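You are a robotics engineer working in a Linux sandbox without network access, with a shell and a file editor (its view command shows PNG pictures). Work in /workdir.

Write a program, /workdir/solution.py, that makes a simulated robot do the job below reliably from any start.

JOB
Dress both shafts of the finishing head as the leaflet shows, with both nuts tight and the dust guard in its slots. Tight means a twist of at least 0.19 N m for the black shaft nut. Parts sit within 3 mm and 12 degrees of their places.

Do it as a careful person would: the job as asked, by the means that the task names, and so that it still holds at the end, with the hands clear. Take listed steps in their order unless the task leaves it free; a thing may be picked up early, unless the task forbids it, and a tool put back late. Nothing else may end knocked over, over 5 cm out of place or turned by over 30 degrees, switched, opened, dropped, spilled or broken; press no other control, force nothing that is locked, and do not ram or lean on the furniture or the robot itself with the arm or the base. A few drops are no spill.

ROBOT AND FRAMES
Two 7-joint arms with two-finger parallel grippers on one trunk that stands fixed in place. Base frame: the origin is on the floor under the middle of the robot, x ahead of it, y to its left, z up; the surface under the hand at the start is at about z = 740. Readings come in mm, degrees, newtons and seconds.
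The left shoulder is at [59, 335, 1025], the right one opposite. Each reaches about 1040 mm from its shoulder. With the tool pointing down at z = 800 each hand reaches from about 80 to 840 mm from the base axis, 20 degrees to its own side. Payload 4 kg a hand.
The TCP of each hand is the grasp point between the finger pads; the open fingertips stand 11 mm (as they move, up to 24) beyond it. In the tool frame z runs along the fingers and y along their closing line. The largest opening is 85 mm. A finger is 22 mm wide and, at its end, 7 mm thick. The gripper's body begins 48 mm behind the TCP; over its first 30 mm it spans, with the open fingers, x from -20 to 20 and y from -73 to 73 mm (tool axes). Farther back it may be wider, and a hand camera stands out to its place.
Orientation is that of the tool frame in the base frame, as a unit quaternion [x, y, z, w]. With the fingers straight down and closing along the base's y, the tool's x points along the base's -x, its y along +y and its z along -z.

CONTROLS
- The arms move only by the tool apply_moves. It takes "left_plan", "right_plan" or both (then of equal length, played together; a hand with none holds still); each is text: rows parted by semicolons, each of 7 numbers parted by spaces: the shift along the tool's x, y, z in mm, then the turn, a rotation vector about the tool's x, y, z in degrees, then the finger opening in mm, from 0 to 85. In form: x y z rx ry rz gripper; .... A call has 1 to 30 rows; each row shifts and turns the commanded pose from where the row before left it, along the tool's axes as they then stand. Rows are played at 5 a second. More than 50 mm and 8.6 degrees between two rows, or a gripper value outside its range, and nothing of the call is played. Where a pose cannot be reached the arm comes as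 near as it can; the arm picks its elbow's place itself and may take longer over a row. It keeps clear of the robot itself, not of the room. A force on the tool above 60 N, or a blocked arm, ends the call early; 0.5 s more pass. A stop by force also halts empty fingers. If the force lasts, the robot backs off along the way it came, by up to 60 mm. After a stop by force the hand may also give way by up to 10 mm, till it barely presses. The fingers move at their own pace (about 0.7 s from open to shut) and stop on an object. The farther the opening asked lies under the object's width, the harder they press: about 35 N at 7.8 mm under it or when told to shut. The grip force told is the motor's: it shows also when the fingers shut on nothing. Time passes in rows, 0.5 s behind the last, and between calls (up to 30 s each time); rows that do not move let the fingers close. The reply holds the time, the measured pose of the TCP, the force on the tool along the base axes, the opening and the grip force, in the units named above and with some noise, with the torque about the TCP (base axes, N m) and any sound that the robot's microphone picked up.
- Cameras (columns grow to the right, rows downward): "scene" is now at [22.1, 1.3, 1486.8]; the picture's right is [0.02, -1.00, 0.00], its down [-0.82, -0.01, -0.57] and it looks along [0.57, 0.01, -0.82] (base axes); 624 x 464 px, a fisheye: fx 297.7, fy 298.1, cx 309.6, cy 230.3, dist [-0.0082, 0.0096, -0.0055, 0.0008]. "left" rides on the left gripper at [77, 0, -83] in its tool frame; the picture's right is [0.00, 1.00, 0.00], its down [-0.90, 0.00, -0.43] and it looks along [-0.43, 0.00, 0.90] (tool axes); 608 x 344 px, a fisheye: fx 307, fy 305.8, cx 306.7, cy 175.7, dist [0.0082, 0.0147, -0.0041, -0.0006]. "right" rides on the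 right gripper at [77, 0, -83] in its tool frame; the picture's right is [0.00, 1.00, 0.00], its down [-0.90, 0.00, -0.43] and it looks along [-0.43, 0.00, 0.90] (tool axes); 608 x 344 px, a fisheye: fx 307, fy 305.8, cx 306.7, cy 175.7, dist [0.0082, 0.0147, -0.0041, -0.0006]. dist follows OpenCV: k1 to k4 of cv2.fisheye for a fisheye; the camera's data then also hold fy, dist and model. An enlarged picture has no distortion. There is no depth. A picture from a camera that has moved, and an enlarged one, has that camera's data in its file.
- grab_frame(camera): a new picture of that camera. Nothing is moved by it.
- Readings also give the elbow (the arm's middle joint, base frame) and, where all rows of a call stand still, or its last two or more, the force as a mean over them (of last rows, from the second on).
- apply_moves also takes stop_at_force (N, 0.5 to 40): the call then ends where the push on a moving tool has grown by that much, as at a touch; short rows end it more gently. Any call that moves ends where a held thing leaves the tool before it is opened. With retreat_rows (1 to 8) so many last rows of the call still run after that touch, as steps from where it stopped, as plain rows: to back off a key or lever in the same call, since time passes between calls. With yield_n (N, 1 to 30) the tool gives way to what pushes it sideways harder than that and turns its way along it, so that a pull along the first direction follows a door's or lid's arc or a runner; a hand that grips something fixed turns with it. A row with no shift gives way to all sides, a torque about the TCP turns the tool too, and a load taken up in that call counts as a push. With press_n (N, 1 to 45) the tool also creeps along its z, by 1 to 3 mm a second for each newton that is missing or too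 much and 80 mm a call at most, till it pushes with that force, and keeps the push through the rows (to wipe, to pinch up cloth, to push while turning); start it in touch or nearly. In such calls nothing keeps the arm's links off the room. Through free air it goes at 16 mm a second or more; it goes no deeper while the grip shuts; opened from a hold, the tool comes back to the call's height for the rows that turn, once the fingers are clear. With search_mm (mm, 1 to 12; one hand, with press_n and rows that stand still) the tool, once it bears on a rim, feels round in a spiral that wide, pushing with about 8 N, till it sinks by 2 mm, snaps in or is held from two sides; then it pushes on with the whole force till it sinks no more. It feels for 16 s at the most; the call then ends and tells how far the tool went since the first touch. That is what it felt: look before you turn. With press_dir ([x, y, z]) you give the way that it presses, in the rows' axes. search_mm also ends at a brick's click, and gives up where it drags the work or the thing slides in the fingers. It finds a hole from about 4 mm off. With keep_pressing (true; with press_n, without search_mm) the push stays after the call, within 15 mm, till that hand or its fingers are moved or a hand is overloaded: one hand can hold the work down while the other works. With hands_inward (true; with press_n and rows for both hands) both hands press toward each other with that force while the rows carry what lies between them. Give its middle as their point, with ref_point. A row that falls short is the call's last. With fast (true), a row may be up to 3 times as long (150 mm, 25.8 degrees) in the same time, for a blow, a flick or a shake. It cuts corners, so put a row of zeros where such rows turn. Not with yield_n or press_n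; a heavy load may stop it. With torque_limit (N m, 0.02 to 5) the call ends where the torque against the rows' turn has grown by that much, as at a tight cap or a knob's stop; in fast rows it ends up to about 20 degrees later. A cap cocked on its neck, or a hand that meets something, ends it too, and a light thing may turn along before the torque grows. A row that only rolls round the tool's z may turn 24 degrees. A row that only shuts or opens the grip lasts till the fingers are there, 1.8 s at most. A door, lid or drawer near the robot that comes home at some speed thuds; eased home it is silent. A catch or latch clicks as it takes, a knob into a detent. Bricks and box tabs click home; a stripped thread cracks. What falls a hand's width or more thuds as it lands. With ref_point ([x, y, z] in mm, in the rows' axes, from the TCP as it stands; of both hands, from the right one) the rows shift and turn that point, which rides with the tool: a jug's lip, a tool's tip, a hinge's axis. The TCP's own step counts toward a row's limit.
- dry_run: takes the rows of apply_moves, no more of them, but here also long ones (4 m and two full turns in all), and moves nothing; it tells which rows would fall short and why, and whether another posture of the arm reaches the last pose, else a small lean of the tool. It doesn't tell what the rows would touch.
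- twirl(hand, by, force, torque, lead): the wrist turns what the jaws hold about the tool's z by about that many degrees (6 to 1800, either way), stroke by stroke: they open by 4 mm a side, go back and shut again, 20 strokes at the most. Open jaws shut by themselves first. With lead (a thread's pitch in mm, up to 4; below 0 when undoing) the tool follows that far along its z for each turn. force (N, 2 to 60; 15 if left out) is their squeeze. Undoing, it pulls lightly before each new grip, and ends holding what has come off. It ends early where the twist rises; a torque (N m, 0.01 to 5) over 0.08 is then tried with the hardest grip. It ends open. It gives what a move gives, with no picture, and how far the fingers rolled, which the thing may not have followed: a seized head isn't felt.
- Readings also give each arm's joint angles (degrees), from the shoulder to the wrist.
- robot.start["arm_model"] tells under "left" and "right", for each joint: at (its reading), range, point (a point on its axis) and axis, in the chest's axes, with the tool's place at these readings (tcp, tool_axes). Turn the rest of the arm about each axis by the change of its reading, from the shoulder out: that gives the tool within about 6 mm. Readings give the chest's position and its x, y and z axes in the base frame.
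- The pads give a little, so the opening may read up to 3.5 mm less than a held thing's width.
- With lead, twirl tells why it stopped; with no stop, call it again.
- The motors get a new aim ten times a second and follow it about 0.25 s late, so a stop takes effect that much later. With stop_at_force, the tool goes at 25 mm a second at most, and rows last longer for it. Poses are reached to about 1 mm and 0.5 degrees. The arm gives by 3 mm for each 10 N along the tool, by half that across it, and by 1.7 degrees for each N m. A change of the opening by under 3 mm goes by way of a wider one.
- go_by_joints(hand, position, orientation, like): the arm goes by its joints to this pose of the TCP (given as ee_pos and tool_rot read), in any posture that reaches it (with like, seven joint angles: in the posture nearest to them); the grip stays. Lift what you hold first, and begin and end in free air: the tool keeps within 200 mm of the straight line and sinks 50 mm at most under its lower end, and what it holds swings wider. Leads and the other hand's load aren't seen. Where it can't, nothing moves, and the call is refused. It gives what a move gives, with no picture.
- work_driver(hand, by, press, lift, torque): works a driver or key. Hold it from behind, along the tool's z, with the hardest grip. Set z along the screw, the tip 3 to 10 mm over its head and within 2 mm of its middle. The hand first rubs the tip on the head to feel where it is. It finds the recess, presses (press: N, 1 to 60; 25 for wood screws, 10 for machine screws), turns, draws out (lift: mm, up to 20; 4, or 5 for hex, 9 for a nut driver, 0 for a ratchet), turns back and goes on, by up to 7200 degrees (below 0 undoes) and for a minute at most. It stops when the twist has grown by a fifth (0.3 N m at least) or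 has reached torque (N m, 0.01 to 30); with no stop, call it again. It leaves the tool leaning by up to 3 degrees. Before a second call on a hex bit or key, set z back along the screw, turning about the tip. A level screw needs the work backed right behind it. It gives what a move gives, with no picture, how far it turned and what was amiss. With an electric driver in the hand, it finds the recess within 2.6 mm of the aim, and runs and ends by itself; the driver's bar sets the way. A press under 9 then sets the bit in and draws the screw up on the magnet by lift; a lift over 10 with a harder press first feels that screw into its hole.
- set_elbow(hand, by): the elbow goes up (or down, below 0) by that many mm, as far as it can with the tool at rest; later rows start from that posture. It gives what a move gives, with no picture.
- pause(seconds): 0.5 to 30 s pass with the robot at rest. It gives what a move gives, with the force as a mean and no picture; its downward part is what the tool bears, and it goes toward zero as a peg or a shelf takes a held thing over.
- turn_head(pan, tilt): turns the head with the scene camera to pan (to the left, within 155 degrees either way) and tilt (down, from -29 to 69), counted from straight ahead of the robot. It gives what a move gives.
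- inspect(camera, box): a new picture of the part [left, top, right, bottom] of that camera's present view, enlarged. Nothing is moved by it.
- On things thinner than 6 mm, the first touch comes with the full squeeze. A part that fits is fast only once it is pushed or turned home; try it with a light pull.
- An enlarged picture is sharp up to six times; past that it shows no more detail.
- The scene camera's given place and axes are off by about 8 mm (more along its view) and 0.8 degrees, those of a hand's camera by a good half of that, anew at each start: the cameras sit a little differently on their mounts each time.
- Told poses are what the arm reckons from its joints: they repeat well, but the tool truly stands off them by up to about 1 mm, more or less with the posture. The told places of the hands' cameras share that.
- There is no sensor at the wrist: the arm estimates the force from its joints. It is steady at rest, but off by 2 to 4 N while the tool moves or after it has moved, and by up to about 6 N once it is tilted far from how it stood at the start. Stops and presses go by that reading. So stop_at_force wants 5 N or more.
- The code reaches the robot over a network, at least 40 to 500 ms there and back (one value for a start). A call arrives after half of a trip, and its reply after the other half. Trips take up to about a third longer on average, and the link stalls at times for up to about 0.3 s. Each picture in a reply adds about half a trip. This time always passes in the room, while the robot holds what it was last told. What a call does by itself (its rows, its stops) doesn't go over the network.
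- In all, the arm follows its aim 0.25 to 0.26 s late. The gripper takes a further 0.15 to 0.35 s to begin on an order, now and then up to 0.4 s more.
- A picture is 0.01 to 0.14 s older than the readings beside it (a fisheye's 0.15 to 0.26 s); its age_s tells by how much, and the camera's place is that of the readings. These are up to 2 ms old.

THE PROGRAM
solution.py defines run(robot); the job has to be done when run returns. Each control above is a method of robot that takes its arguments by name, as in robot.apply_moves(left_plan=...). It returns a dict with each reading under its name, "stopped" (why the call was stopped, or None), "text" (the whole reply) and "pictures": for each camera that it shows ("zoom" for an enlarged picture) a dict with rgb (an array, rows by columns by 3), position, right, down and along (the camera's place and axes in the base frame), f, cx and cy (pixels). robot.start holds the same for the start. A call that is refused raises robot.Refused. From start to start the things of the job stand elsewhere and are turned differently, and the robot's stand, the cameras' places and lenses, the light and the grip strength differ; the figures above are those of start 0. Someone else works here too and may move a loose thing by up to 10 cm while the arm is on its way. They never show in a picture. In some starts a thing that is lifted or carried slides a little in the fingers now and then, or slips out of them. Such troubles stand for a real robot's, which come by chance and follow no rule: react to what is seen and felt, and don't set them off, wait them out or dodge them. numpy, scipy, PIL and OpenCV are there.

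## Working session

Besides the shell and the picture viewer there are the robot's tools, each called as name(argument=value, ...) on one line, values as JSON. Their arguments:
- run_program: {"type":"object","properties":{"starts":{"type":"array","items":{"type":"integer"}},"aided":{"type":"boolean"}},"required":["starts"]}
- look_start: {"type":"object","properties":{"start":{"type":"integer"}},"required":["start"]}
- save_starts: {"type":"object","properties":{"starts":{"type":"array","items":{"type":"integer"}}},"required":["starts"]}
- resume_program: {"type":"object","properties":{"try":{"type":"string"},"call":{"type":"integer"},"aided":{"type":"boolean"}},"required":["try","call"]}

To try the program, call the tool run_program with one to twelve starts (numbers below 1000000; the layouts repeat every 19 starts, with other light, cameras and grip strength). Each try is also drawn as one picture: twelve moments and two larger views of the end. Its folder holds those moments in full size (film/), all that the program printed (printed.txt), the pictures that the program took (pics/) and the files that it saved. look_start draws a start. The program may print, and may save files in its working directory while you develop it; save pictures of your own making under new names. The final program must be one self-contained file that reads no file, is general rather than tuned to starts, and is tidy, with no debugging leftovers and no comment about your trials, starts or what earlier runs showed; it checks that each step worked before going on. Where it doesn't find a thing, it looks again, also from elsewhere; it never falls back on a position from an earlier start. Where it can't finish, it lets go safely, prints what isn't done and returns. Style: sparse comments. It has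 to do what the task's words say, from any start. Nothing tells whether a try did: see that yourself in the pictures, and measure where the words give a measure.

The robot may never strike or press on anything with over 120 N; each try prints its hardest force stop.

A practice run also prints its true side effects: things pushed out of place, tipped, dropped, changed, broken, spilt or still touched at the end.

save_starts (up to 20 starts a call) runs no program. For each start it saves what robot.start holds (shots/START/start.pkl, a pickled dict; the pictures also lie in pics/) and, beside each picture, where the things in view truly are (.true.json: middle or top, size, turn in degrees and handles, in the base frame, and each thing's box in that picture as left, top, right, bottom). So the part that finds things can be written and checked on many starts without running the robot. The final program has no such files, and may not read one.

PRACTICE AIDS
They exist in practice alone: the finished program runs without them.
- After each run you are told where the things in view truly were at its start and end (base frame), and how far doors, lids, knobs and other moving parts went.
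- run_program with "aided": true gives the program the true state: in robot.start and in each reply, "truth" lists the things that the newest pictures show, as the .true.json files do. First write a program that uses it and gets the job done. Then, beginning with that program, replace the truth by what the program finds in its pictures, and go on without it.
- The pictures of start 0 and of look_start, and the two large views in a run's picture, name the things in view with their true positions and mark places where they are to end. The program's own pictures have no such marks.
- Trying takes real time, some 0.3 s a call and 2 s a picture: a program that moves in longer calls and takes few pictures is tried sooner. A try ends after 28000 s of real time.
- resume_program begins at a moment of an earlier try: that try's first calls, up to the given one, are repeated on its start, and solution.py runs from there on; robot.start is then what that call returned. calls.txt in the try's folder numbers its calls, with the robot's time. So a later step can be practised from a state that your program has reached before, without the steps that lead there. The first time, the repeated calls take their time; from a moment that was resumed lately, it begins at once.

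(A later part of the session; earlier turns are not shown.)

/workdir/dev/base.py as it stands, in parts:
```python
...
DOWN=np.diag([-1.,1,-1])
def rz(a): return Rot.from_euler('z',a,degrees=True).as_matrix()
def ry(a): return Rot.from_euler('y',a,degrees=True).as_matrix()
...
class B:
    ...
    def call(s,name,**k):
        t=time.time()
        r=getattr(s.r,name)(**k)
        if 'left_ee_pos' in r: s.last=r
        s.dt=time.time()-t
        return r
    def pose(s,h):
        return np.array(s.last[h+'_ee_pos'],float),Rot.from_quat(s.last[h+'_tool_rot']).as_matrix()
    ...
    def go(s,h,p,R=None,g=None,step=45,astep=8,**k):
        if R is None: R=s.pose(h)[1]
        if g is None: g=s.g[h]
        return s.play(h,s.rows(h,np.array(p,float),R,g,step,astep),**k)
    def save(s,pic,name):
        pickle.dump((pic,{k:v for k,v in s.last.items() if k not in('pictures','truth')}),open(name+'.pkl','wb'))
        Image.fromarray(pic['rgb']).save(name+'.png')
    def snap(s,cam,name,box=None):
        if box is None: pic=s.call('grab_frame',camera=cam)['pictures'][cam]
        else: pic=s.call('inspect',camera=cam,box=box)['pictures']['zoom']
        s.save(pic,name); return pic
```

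```bash
cd /workdir/runs/004_start0; ls . pics; head -32 printed.txt; cat calls.txt
```

```text
.:
a1.pkl
a1.png
a2.pkl
a2.png
a3.pkl
a3.png
a4.pkl
a4.png
b1.pkl
b1.png
b2.pkl
b2.png
b3.pkl
b3.png
b4.pkl
b4.png
b5.pkl
b5.png
b6.pkl
b6.png
calls.txt
film
film.png
pics
printed.txt
solution.py

pics:
000_left.json
000_left.png
000_right.json
000_right.png
000_scene.json
000_scene.png
002_left.json
002_left.png
003_zoom.json
003_zoom.png
004_zoom.json
004_zoom.png
005_zoom.json
005_zoom.png
009_right.json
009_right.png
010_zoom.json
010_zoom.png
013_right.json
013_right.png
014_zoom.json
014_zoom.png
018_right.json
018_right.png
019_zoom.json
019_zoom.png
time_s: 1.7
left_ee_pos: [639.8, 109.5, 1020.1]
left_tool_rot: [-0.001, 0.954, 0.003, 0.3]
left_ft_force: [-2.8, 1.7, -0.3]
left_ft_torque: [-0.2, -0.37, -0.22]
left_width: 85.2
left_grip_force: 0.0
left_joint angles: [7.8, 28.3, -32.0, 89.5, 49.6, 45.3, 117.3]
left_elbow: [255.9, 310.0, 1397.0]
right_ee_pos: [537.6, -323.6, 1008.7]
right_tool_rot: [0.0, 1.0, 0.0, 0.001]
right_ft_force: [0.2, -0.5, 0.0]
right_ft_torque: [0.18, -0.02, 0.01]
right_width: 85.2
right_grip_force: 0.0
right_joint angles: [-34.6, 39.2, -65.7, 80.4, 35.5, 82.6, 149.7]
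right_elbow: [270.1, -486.2, 1354.0]
left joints allow a turn about the tool's z of: [70.0, -360.0]
chest position: [0.0, 0.0, 1024.7]
chest axes: [[1.0, 0.0, 0.0], [0.0, 1.0, 0.0], [0.0, 0.0, 1.0]]
head pan, tilt: [1.0, 55.0] [] 1.5627717971801758
1.800818920135498
1.7314562797546387
time_s: 6.6
left_ee_pos: [500.6, 300.8, 1049.2]
left_tool_rot: [0.002, 1.0, -0.003, 0.004]
left_ft_force: [-2.2, 0.5, 0.3]
left_ft_torque: [-0.15, -0.4, -0.02]
left_width: 85.2
left_grip_force: 0.1
left_joint angles: [-26.5, 24.3, -45.5, 82.7, 17.1, 79.6, 160.9]
left_elbow: [208.1, 412.1, 1410.0]
1 1.7 s apply_moves
2 2.0 s grab_frame
3 2.6 s inspect
4 3.3 s inspect
5 4.1 s inspect
6 6.6 s apply_moves
7 8.6 s apply_moves
8 8.9 s grab_frame
9 9.5 s inspect
10 13.0 s apply_moves
11 13.3 s grab_frame
12 14.0 s inspect
13 17.3 s apply_moves
14 19.9 s apply_moves
15 20.2 s grab_frame
16 20.9 s inspect
```

View /workdir/runs/004_start0/a2.png

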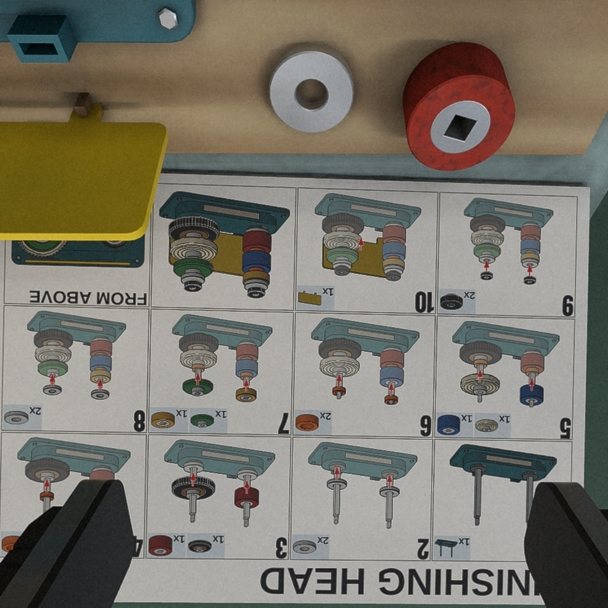

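View /workdir/runs/004_start0/a1.png

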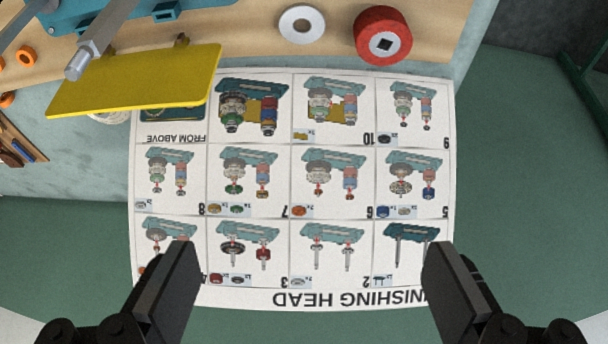

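View /workdir/runs/004_start0/b2.png

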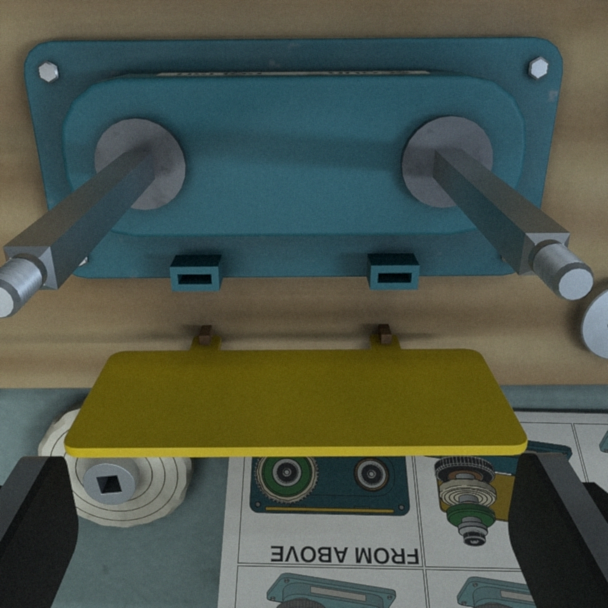

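View /workdir/runs/004_start0/b4.png

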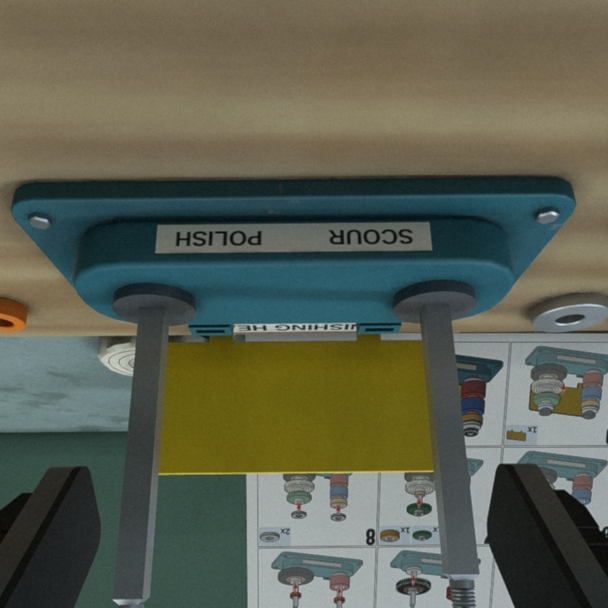

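```bash
cd /workdir/runs/004_start0; python3 -c "
from PIL import Image
a=Image.open('a3.png').rotate(180); b=Image.open('a4.png').rotate(180)
c=Image.new('RGB',(1216,608)); c.paste(b,(0,0)); c.paste(a,(608,0)); c.save('/tmp/c.png')
a=Image.open('a2.png').rotate(180).crop((0,40,608,430)).resize((1824,1170),Image.LANCZOS); a.save('/tmp/d.png')
"
```

```text
(no output)
```

View /tmp/d.png

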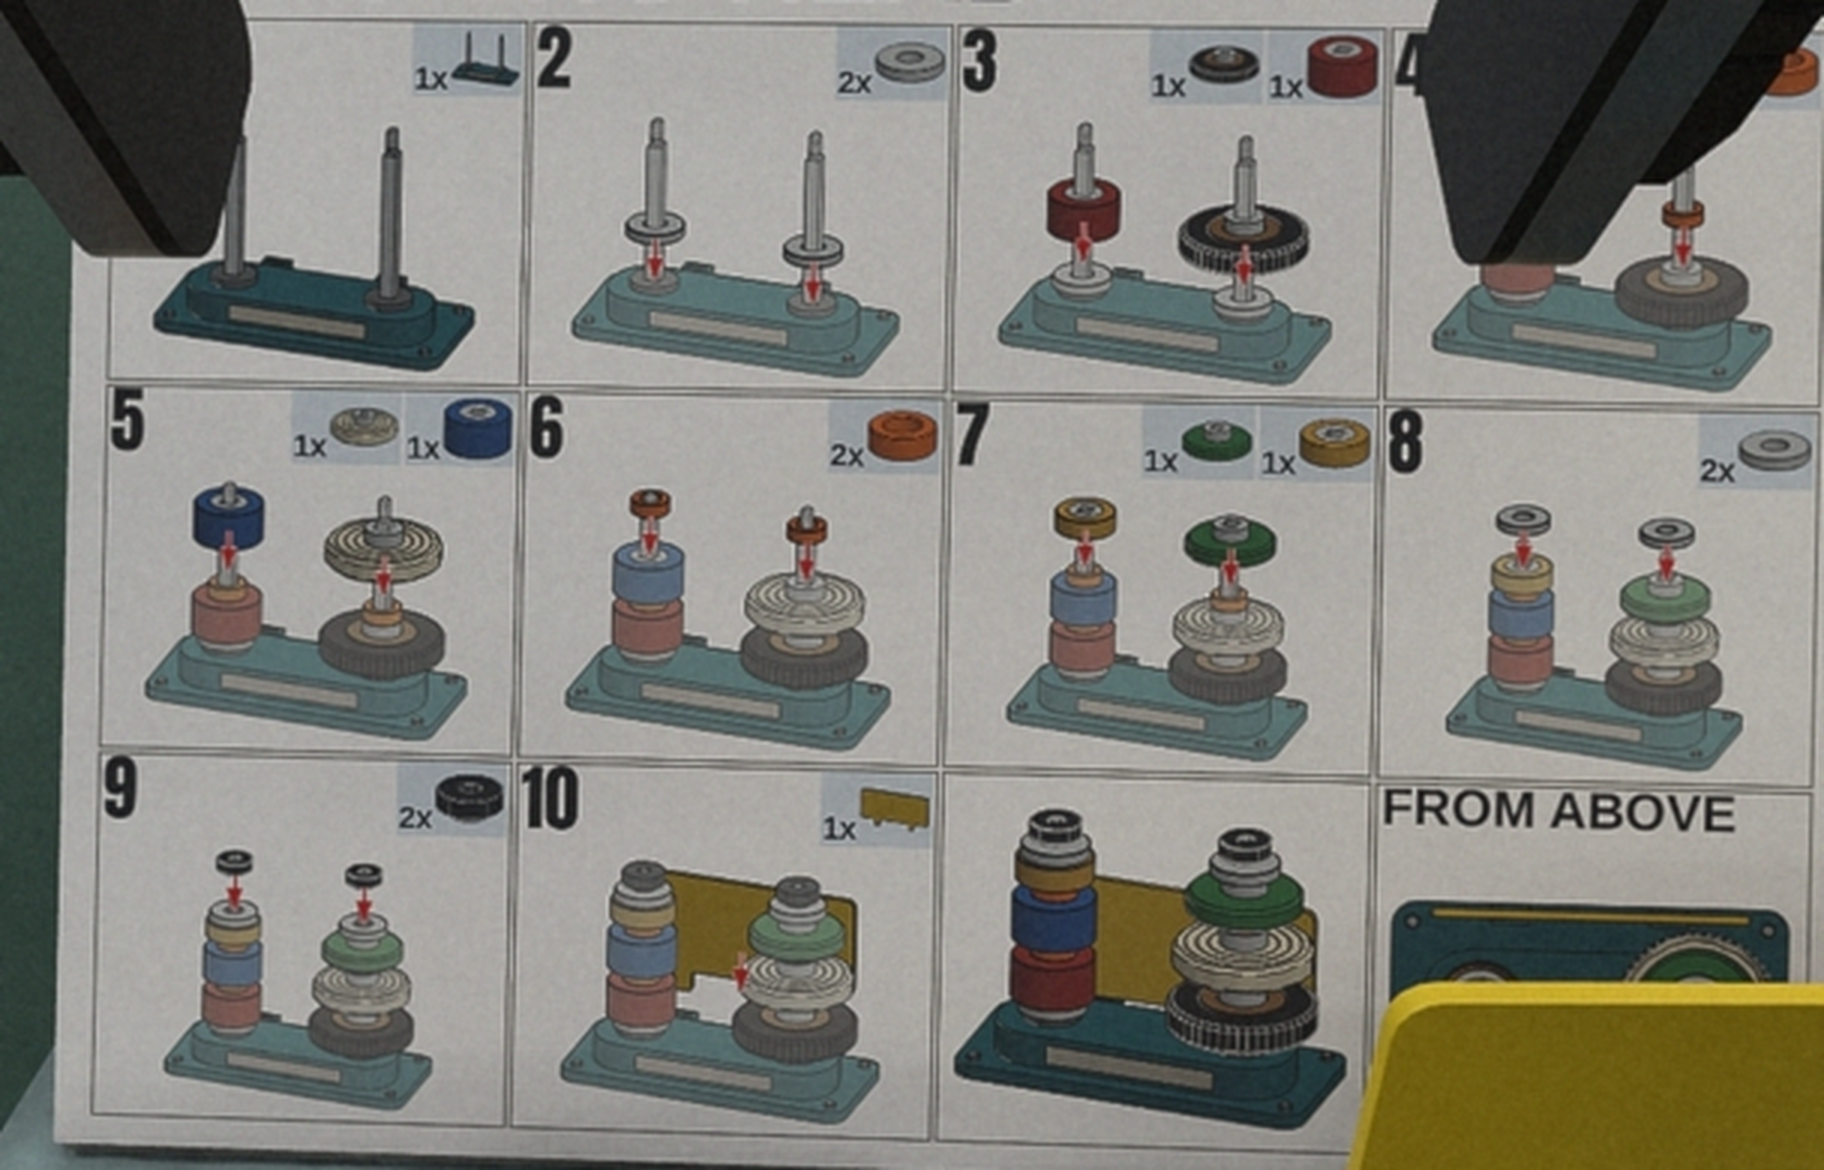

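View /workdir/runs/004_start0/b6.png

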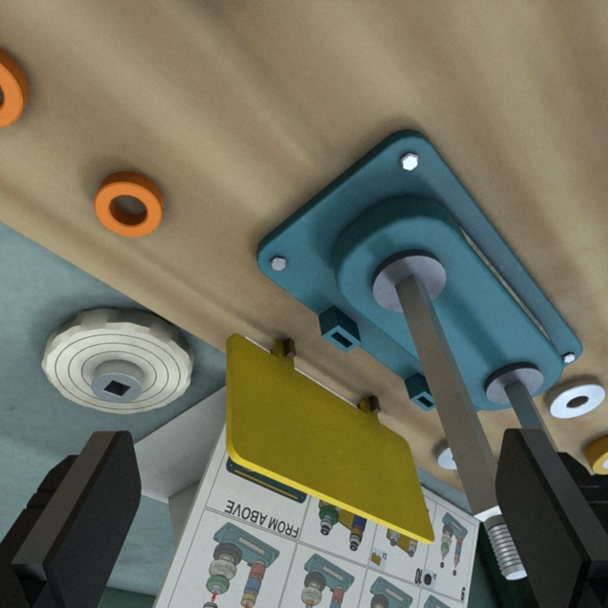

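```bash
cd /workdir; cat >> dev/base.py <<'E'
CAM_P=np.array([77.,0,-83])
def project(pic,P):
    d=np.atleast_2d(P)-pic['position']
    x,y,z=d@pic['right'],d@pic['down'],d@pic['along']
    if 'dist' in pic:
        r=np.hypot(x,y); t=np.arctan2(r,z); k=pic['dist']
        s=t*(1+k[0]*t**2+k[1]*t**4+k[2]*t**6+k[3]*t**8)/np.maximum(r,1e-9)
        return np.c_[pic['cx']+pic['f']*x*s,pic['cy']+pic['fy']*y*s]
    return np.c_[pic['cx']+pic['f']*x/z,pic['cy']+pic['f']*y/z]
def hand_cam(b,h):
    p0=b.r.start['pictures'][h]
    R0=Rot.from_quat(b.r.start[h+'_tool_rot']).as_matrix(); t0=np.array(b.r.start[h+'_ee_pos'])
    p,R=b.pose(h); M=R@R0.T
    c=dict(p0); c['position']=p+M@(p0['position']-t0)
    for k in('right','down','along'): c[k]=M@p0[k]
    return c
def zoom_at(b,cam,P,rad,name):
    c=hand_cam(b,cam) if cam!='scene' else b.r.start['pictures']['scene']
    P=np.array(P,float); u=project(c,P)[0]; r=c['f']*rad/np.linalg.norm(P-c['position'])
    H,W=c['rgb'].shape[:2]
    box=[int(max(0,u[0]-r)),int(max(0,u[1]-r)),int(min(W,u[0]+r)),int(min(H,u[1]+r))]
    print(name,box)
    return b.snap(cam,name,box)
def view_pose(P,dist,az,el_tool):
    R=rz(az)@ry(-el_tool)@DOWN
    along=R@np.array([-0.4295,0,0.9031]); down=R@np.array([-0.9031,0,-0.4295])
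    a=np.radians(8); d=along*np.cos(a)-down*np.sin(a)
    return np.array(P)-d*dist-R@CAM_P,R
E
cat dev/base.py > solution.py; cat >> solution.py <<'E'
def run(robot):
    b=B(robot)
    T={}
    for t in robot.start['truth']: T.setdefault(t['name'],[]).append(t['centre'])
    b.go('left',[400,400,1100],DOWN)
    H=np.array([520,-30,830.])
    r=robot.dry_run(right_plan='0 0 0 0 0 -100 85; 0 0 -400 0 0 0 85'); print(r)
    for i,az in enumerate([0,-45,-90,-135,-180,-225,-270]):
        R=rz(az)@DOWN
        p=np.array([520,-30,1030.])+R@np.array([10.,0,0])
        r=b.go('right',p,R); print(az,r['right_ee_pos'],r['right_joint angles'],r['stopped'])
        b.call('pause',seconds=0.5)
        zoom_at(b,'right',H,150,f'h{i}')
    for az in(-180,-90): b.go('right',[520,-30,1030],rz(az)@DOWN)
    for i,(az,el,dist) in enumerate([(-30,20,280),(0,35,270),(30,20,280),(-70,25,280)]):
        p,R=view_pose(H,dist,az,el); p[2]=max(p[2],960)
        r=b.go('right',p,R); print(az,r['right_ee_pos'],r['right_joint angles'],r['stopped'])
        b.call('pause',seconds=0.5)
        zoom_at(b,'right',H,140,f'g{i}')
        zoom_at(b,'right',[520,40,920],40,f'gl{i}')
        zoom_at(b,'right',[520,-100,920],40,f'gr{i}')
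    b.go('right',[450,-250,1030],DOWN)
    for h,names in(('right',['black bristle wheel','green felt wheel','white cloth mop','orange spacer']),('left',['red scouring drum','brass edge burnisher','steel flange','black shaft nut','blue scouring drum'])):
        for n in names:
            P=np.array(T[n][0]); print(n,P)
            for j,(az,el) in enumerate([(0,-10),(0,25),(-60 if h=='right' else 60,25)]):
                p,R=view_pose(P,210,az,el)
                r=b.go(h,p,R); b.call('pause',seconds=0.5)
                zoom_at(b,h,P,62 if n in('black bristle wheel','white cloth mop') else 45,f'p_{n.split()[0]}{n.split()[-1]}{j}')
        b.go(h,[400,400*(1 if h=='left' else -1),1050],DOWN)
E
```

```text
(no output)
```

run_program(starts=[3], aided=true)

```text
start 3: the program ran to its end; ended at 160 s after 129 calls; force stops 0; side effects: none; picture: runs/005_start3/film.png
truly, at the start (base frame, mm): steel flange middle [339.0, 34.0, 753.0], turned 121.0 degrees; red scouring drum middle [527.0, 301.0, 770.0], turned 55.0 degrees; orange spacer middle [417.0, 151.0, 760.0], turned 71.0 degrees; blue scouring drum middle [336.0, 296.0, 764.0], turned -49.0 degrees; orange spacer middle [512.0, -295.0, 760.0], turned 21.0 degrees; brass edge burnisher middle [509.0, 206.0, 763.0], turned -97.0 degrees; steel flange middle [339.0, 111.0, 753.0], turned -156.0 degrees; steel flange middle [503.0, 138.0, 758.0], turned -178.0 degrees; black bristle wheel middle [606.0, -326.0, 770.0], turned 1.0 degrees; orange spacer middle [460.0, -384.0, 760.0], turned 109.0 degrees; white cloth mop middle [350.0, -379.0, 768.0], turned -10.0 degrees; orange spacer middle [517.0, -418.0, 746.0], turned 110.0 degrees; green felt wheel middle [419.0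, -249.0, 768.0], turned 136.0 degrees; steel flange middle [427.0, 256.0, 758.0], turned -121.0 degrees; yellow dust guard middle [622.0, -30.0, 806.0], turned -90.0 degrees; black shaft nut middle [332.0, 209.0, 748.0], turned 49.0 degrees
truly, at the end (base frame, mm): steel flange middle [339.0, 34.0, 753.0], turned 121.0 degrees; red scouring drum middle [527.0, 301.0, 770.0], turned 55.0 degrees; orange spacer middle [417.0, 151.0, 760.0], turned 71.0 degrees; blue scouring drum middle [336.0, 296.0, 764.0], turned -49.0 degrees; orange spacer middle [512.0, -295.0, 760.0], turned 21.0 degrees; brass edge burnisher middle [509.0, 206.0, 763.0], turned -97.0 degrees; steel flange middle [339.0, 111.0, 753.0], turned -156.0 degrees; steel flange middle [503.0, 138.0, 758.0], turned -178.0 degrees; black bristle wheel middle [606.0, -326.0, 770.0], turned 1.0 degrees; orange spacer middle [460.0, -384.0, 760.0], turned 109.0 degrees; white cloth mop middle [350.0, -379.0, 768.0], turned -10.0 degrees; orange spacer middle [517.0, -418.0, 746.0], turned 110.0 degrees; green felt wheel middle [419.0, -249.0, 768.0], turned 136.0 degrees; steel flange middle [427.0, 256.0, 758.0], turned -121.0 degrees; yellow dust guard middle [622.0, -30.0, 806.0], turned -90.0 degrees; black shaft nut middle [332.0, 209.0, 748.0], turned 49.0 degrees
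510.1, -29.8, 1029.7] [13.8, 38.9, -42.0, 62.7, 24.8, 86.9, 129.7] None
h0 [150, 0, 462, 285]
-45 [513.1, -23.2, 1030.2] [19.0, 37.5, -31.4, 61.2, 18.5, 86.0, 88.8] None
h1 [151, 0, 463, 286]
-90 [520.3, -19.7, 1030.6] [23.8, 36.8, -21.0, 59.6, 12.4, 85.5, 47.9] None
h2 [150, 0, 462, 286]
-135 [527.2, -23.8, 1029.7] [28.1, 36.3, -10.8, 59.0, 6.6, 85.3, 7.2] None
h3 [148, 0, 461, 286]
-180 [530.0, -29.1, 1030.0] [32.0, 35.7, -1.0, 59.2, 0.5, 85.1, -32.8] None
h4 [151, 0, 463, 286]
-225 [526.2, -37.4, 1031.2] [36.4, 34.2, 8.9, 61.9, -5.2, 84.1, -73.4] None
h5 [150, 0, 461, 285]
-270 [520.2, -40.3, 1030.0] [41.9, 33.6, 19.0, 64.1, -10.4, 83.7, -115.0] None
h6 [151, 0, 463, 286]
-30 [459.5, 5.6, 1000.9] [34.1, 31.3, -28.7, 80.2, 35.8, 74.7, 79.9] None
g0 [152, 0, 459, 286]
gl0 [339, 114, 462, 238]
gr0 [182, 189, 279, 286]
0 [416.4, -30.8, 970.5] [35.4, 18.2, -29.8, 114.9, 58.9, 48.2, 76.6] None
g1 [147, 0, 467, 291]
gl1 [348, 176, 452, 280]
gr1 [162, 176, 266, 280]
30 [460.2, -65.2, 1000.9] [-14.0, 27.6, -69.2, 102.7, 41.1, 52.9, 140.1] None
g2 [152, 0, 460, 286]
gl2 [333, 187, 431, 285]
gr2 [148, 114, 272, 238]
-70 [490.6, 50.1, 994.0] [43.5, 52.3, -27.1, 43.3, 39.9, 104.5, 50.0] None
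g3 [153, 0, 460, 285]
gl3 [278, 81, 422, 225]
gr3 [237, 210, 324, 298]
black bristle wheel [ 606. -326.  770.]
p_blackwheel0 [221, 41, 402, 222]
p_blackwheel1 [214, 43, 397, 225]
p_blackwheel2 [215, 42, 396, 223]
green felt wheel [ 419. -249.  768.]
p_greenwheel0 [240, 65, 372, 197]
p_greenwheel1 [240, 65, 372, 198]
p_greenwheel2 [241, 66, 373, 198]
white cloth mop [ 350. -379.  768.]
p_whitemop0 [214, 41, 396, 223]
p_whitemop1 [214, 41, 399, 226]
p_whitemop2 [213, 38, 398, 223]
orange spacer [417. 151. 760.]
p_orangespacer0 [240, 64, 372, 196]
p_orangespacer1 [239, 67, 372, 199]
p_orangespacer2 [240, 66, 373, 199]
red scouring drum [527. 301. 770.]
p_reddrum0 [240, 67, 371, 199]
p_reddrum1 [239, 64, 371, 197]
p_reddrum2 [241, 66, 372, 197]
brass edge burnisher [509. 206. 763.]
p_brassburnisher0 [240, 64, 372, 196]
p_brassburnisher1 [240, 64, 372, 196]
p_brassburnisher2 [240, 64, 371, 196]
steel flange [339.  34. 753.]
p_steelflange0 [241, 64, 372, 196]
p_steelflange1 [240, 65, 371, 196]
p_steelflange2 [241, 65, 373, 197]
black shaft nut [332. 209. 748.]
p_blacknut0 [240, 64, 371, 195]
p_blacknut1 [239, 67, 373, 200]
p_blacknut2 [241, 64, 373, 195]
blue scouring drum [336. 296. 764.]
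p_bluedrum0 [241, 66, 373, 198]
p_bluedrum1 [239, 66, 373, 200]
p_bluedrum2 [240, 64, 372, 196]
```

```bash
cd /workdir/runs/005_start3; head -5 printed.txt; cat > /workdir/dev/mont.py <<'E'
import sys
from PIL import Image
out,cols,size=sys.argv[1],int(sys.argv[2]),int(sys.argv[3]); fs=sys.argv[4:]
ims=[Image.open(f).convert('RGB') for f in fs]
ims=[im.resize((size,int(size*im.height/im.width)),Image.LANCZOS) for im in ims]
h=max(i.height for i in ims)
c=Image.new('RGB',(cols*size,h*((len(ims)+cols-1)//cols)))
for i,im in enumerate(ims): c.paste(im,((i%cols)*size,(i//cols)*h))
c.save(out)
E
python3 /workdir/dev/mont.py /tmp/a.png 4 456 h0.png h2.png h4.png g1.png gl0.png gl3.png gr2.png gr1.png
python3 /workdir/dev/mont.py /tmp/b.png 5 380 p_*0.png p_*2.png
```

```text
{'stopped': None, 'text': 'right hand would fall short: row 1, 2 (row 1: joint 6, 7 at its end (1 is at the shoulder); short by 1.0 mm and 20.0 degrees; no clear posture reaches the last pose from here)', 'right hand would fall short': 'row 1, 2 (row 1: joint 6, 7 at its end (1 is at the shoulder); short by 1.0 mm and 20.0 degrees; no clear posture reaches the last pose from here)', 'truth': [{'name': 'steel flange', 'centre': [339.0, 34.0, 753.0], 'size': [48.0, 48.0, 9.0], 'yaw': 121.0, 'tilt': 21, 'foot_top_z': [737.0, 769.0]}, {'name': 'red scouring drum', 'centre': [527.0, 301.0, 770.0], 'size': [58.0, 58.0, 32.0], 'yaw': 55.0, 'tilt': 0, 'foot_top_z': [754.0, 786.0]}, {'name': 'orange spacer', 'centre': [417.0, 151.0, 760.0], 'size': [32.0, 32.0, 12.0], 'yaw': 71.0, 'tilt': 0, 'foot_top_z': [754.0, 766.0]}, {'name': 'blue scouring drum', 'centre': [336.0, 296.0, 764.0], 'size': [58.0, 58.0, 32.0], 'yaw': -49.0, 'tilt': 19, 'foot_top_z': [736.0, 793.0]}, {'name': 'orange spacer', 'centre': [512.0,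 -295.0, 760.0], 'size': [32.0, 32.0, 12.0], 'yaw': 21.0, 'tilt': 0, 'foot_top_z': [754.0, 766.0]}, {'name': 'brass edge burnisher', 'centre': [509.0, 206.0, 763.0], 'size': [54.0, 54.0, 18.0], 'yaw': -97.0, 'tilt': 0, 'foot_top_z': [754.0, 772.0]}, {'name': 'steel flange', 'centre': [339.0, 111.0, 753.0], 'size': [48.0, 48.0, 9.0], 'yaw': -156.0, 'tilt': 21, 'foot_top_z': [737.0, 768.0]}, {'name': 'steel flange', 'centre': [503.0, 138.0, 758.0], 'size': [48.0, 48.0, 9.0], 'yaw': -178.0, 'tilt': 0, 'foot_top_z': [754.0, 763.0]}, {'name': 'black bristle wheel', 'centre': [606.0, -326.0, 770.0], 'size': [104.0, 104.0, 32.0], 'yaw': 1.0, 'tilt': 0, 'foot_top_z': [754.0, 786.0]}, {'name': 'orange spacer', 'centre': [460.0, -384.0, 760.0], 'size': [32.0, 32.0, 12.0], 'yaw': 109.0, 'tilt': 0, 'foot_top_z': [754.0, 766.0]}, {'name': 'white cloth mop', 'centre': [350.0, -379.0, 768.0], 'size': [96.0, 96.0, 30.0], 'yaw': -10.0, 'tilt': 17, 'foot_top_z': [738.0, 798.0]}, {'name': 'orange spacer', 'centre': [517.0, -418.0, 746.0], 'size': [32.0, 32.0, 12.0], 'yaw': 110.0, 'tilt': 0, 'foot_top_z': [740.0, 752.0]}, {'name': 'green felt wheel', 'centre': [419.0, -249.0, 768.0], 'size': [80.0, 80.0, 28.0], 'yaw': 136.0, 'tilt': 0, 'foot_top_z': [754.0, 782.0]}, {'name': 'steel flange', 'centre': [427.0, 256.0, 758.0], 'size': [48.0, 48.0, 9.0], 'yaw': -121.0, 'tilt': 0, 'foot_top_z': [754.0, 763.0]}, {'name': 'yellow dust guard', 'centre': [622.0, -30.0, 806.0], 'size': [200.0, 5.0, 105.0], 'yaw': -90.0, 'tilt': 0, 'foot_top_z': [754.0, 859.0]}, {'name': 'black shaft nut', 'centre': [332.0, 209.0, 748.0], 'size': [36.0, 36.0, 16.0], 'yaw': 49.0, 'tilt': 0, 'foot_top_z': [740.0, 756.0]}], 'pictures': {}}
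0 [510.1, -29.8, 1029.7] [13.8, 38.9, -42.0, 62.7, 24.8, 86.9, 129.7] None
h0 [150, 0, 462, 285]
-45 [513.1, -23.2, 1030.2] [19.0, 37.5, -31.4, 61.2, 18.5, 86.0, 88.8] None
h1 [151, 0, 463, 286]
```

View /tmp/a.png

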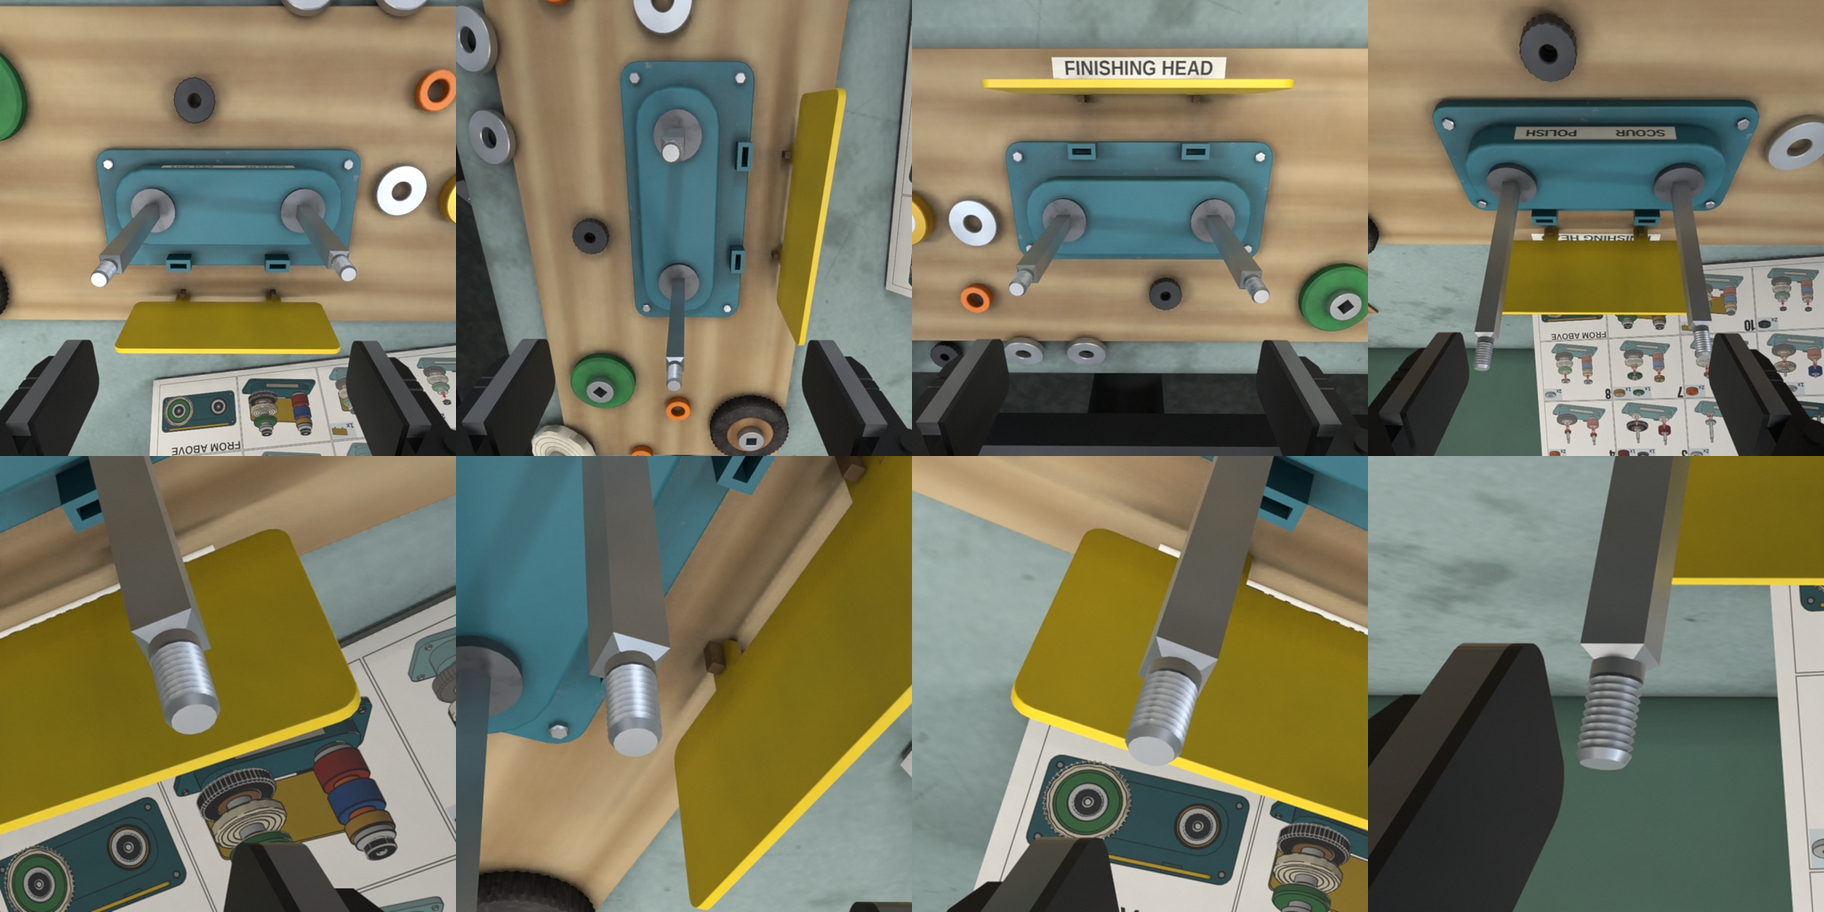

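View /tmp/b.png

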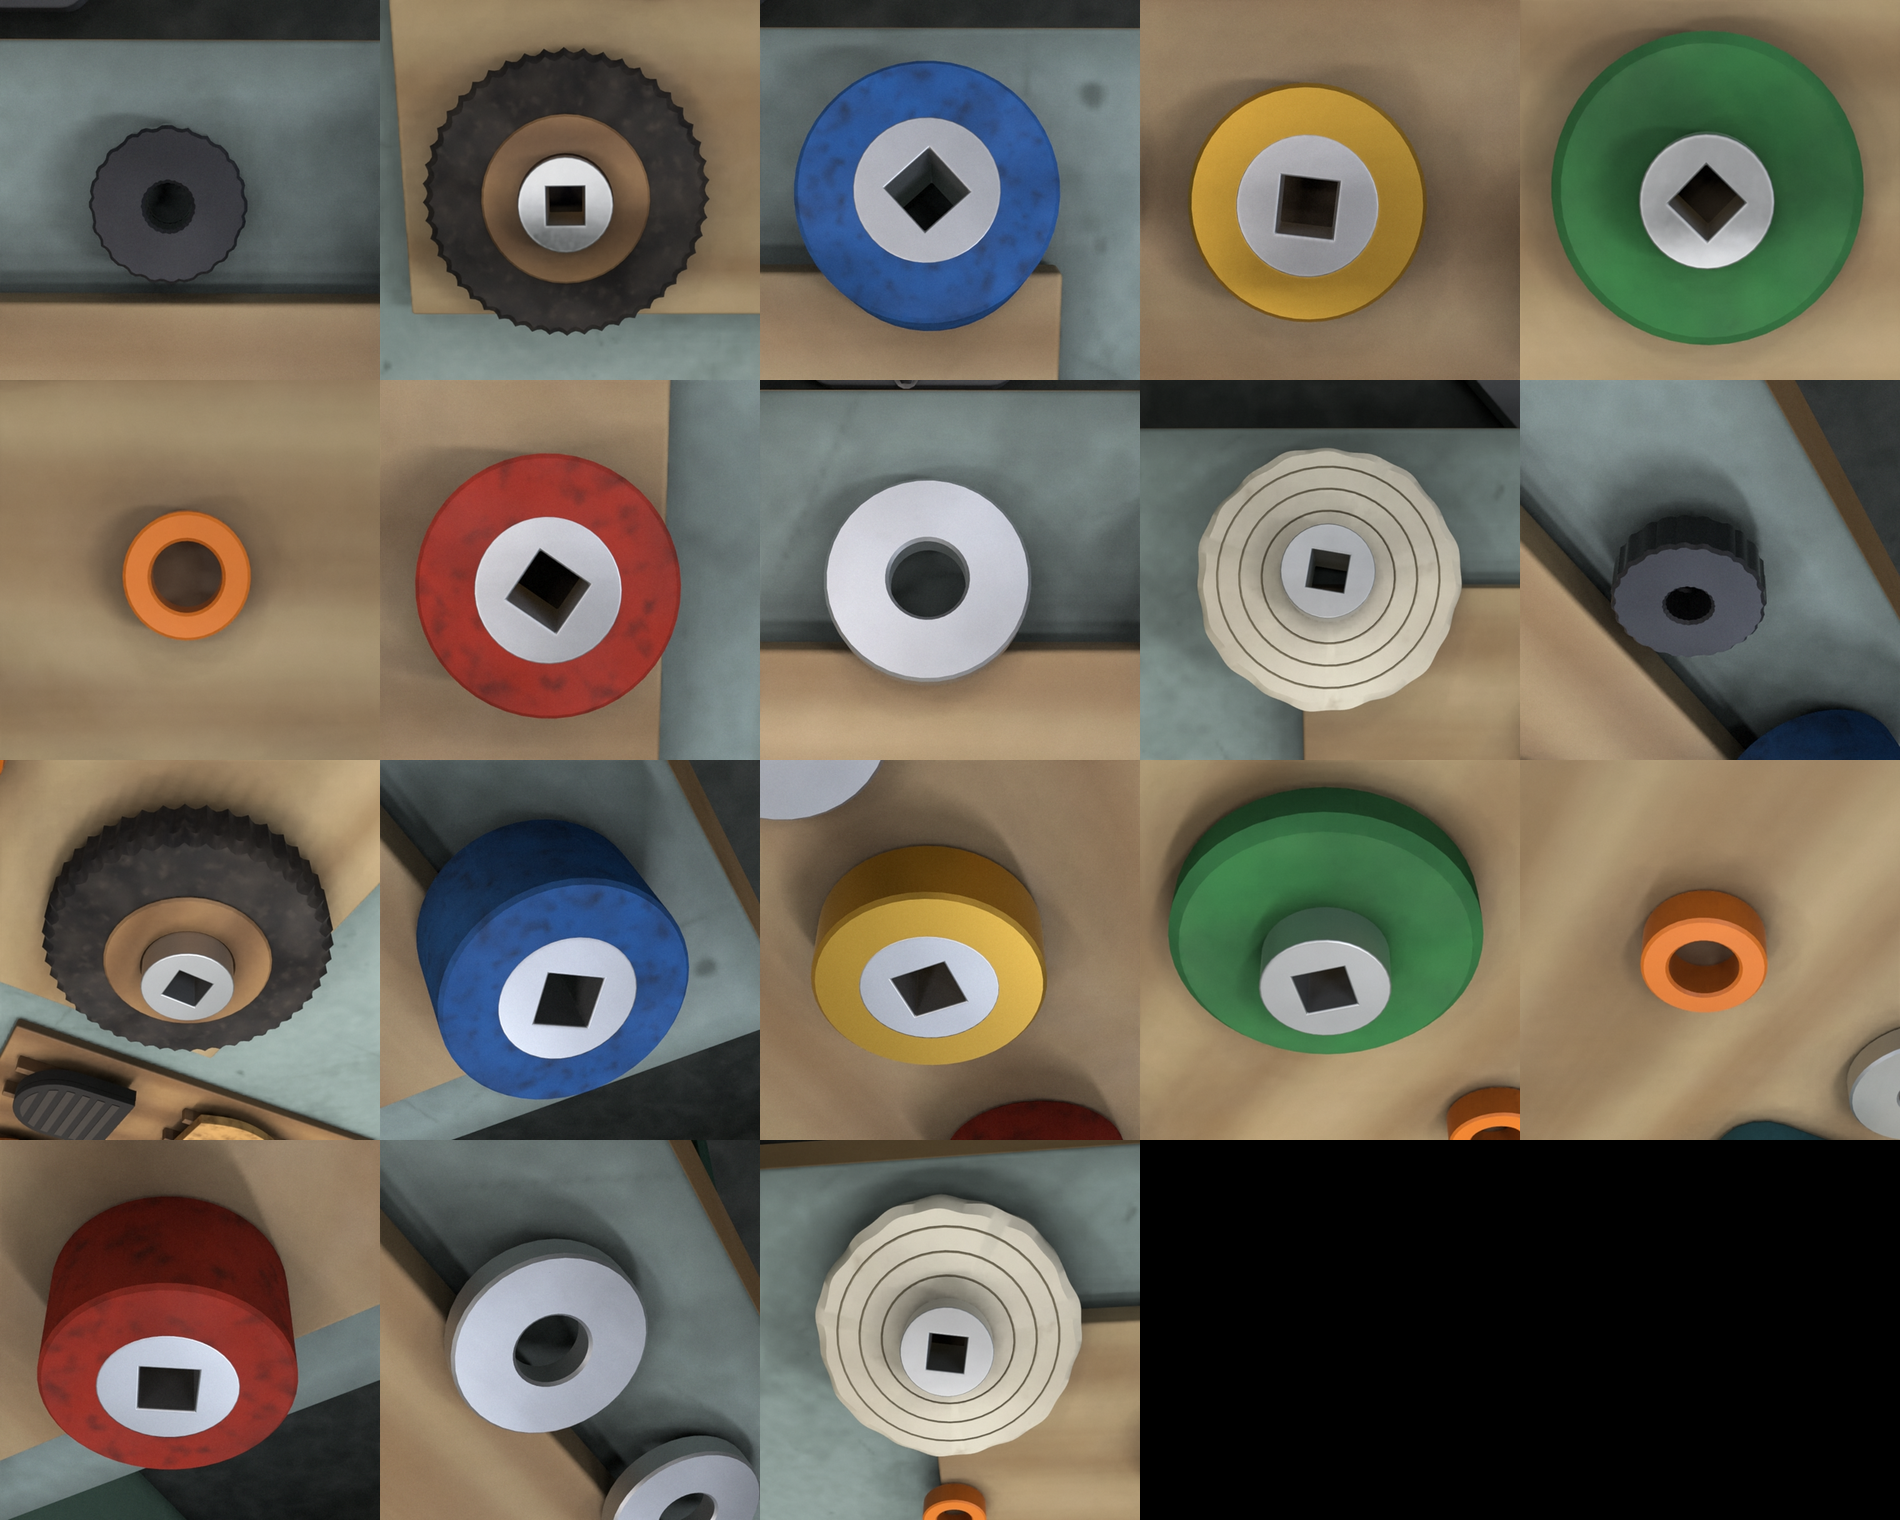

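```bash
cd /workdir; cat > dev/tri.py <<'E'
import pickle,numpy as np,sys
sys.path.insert(0,'/workdir/dev')
from base import *
from scipy.optimize import least_squares
D='/workdir/runs/005_start3/'
def load(n): return pickle.load(open(D+n+'.pkl','rb'))
def ray(pic,u):
    d=pic['right']*(u[0]-pic['cx'])/pic['f']+pic['down']*(u[1]-pic['cy'])/pic['f']+pic['along']; return d/np.linalg.norm(d)
def tri(obs):
    A=np.zeros((3,3));b=np.zeros(3)
    for pic,u in obs:
        d=ray(pic,u);M=np.eye(3)-np.outer(d,d);A+=M;b+=M@pic['position']
    return np.linalg.solve(A,b)
P={n:load(n)[0] for n in['h0','h2','h4','g1']}
off={'h0':0,'h2':456,'h4':912,'g1':1368}
def t(**k): return tri([(P[n],((u[0]-off[n])*608/456,u[1]*608/456)) for n,u in k.items()]).round(1)
print('bolt near right',t(h0=(107,164),h2=(646,308),g1=(1448,124)))
print('bolt near left',t(h0=(348,165),h2=(634,77),g1=(1744,124)))
print('bolt far right',t(h2=(727,308),h4=(1260,157)))
print('bolt far left',t(h2=(740,77),h4=(1017,157)))
print('stud R',t(h0=(99,279),h2=(674,385),h4=(1261,296)))
print('stud L',t(h0=(348,274),h2=(670,152),h4=(1017,289)))
print('collar R',t(h0=(153,212),h2=(678,283),h4=(1213,220)))
print('collar L',t(h0=(303,212),h2=(677,134),h4=(1064,220)))
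print('slot R',t(h0=(178,266),h2=(738,261),h4=(1195,151)))
print('slot L',t(h0=(277,266),h2=(745,158),h4=(1081,151)))
for n in P: print(n,{k:v for k,v in P[n].items() if k!='rgb'})
E
python3 dev/tri.py; python3 -c "import torch" ; pip list 2>/dev/null
```

```text
bolt near right [ 478.  -140.6  765. ]
bolt near left [478.7  81.1 764.4]
bolt far right [ 567.3 -139.6  764.1]
bolt far left [567.3  82.8 763. ]
stud R [514.5 -97.4 936.5]
stud L [515.   38.6 928.4]
collar R [515.4 -96.8 790.8]
collar L [515.6  38.9 789.9]
slot R [574.1 -78.8 777.8]
slot L [573.9  19.8 779.5]
h0 {'position': array([ 433.5,  -30. , 1112.3]), 'right': array([-8.0e-04,  1.0e+00,  2.1e-03]), 'down': array([ 9.023e-01, -1.000e-04,  4.310e-01]), 'along': array([ 0.431 ,  0.0022, -0.9023]), 'f': 482.6, 'cx': 305.5, 'cy': 377.1, 'age_s': 0.229}
h2 {'position': array([ 520.5,   57.2, 1112.8]), 'right': array([ 1.e+00, -0.e+00,  5.e-04]), 'down': array([-3.000e-04, -9.034e-01,  4.288e-01]), 'along': array([ 5.000e-04, -4.288e-01, -9.034e-01]), 'f': 482.6, 'cx': 305.5, 'cy': 376.0, 'age_s': 0.24}
h4 {'position': array([ 607.9,  -29.2, 1111.5]), 'right': array([ 1.e-04, -1.e+00, -7.e-04]), 'down': array([-9.016e-01, -4.000e-04,  4.327e-01]), 'along': array([-4.327e-01,  6.000e-04, -9.016e-01]), 'f': 482.6, 'cx': 303.2, 'cy': 376.0, 'age_s': 0.231}
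g1 {'position': array([306.6, -30.1, 993.3]), 'right': array([ 0.0019,  1.    , -0.0011]), 'down': array([ 0.4922, -0.    ,  0.8705]), 'along': array([ 0.8705, -0.0022, -0.4922]), 'f': 467.8, 'cx': 303.1, 'cy': 369.4, 'age_s': 0.236}Traceback (most recent call last):
  File "<string>", line 1, in <module>
    import torch
ModuleNotFoundError: No module named 'torch'
```

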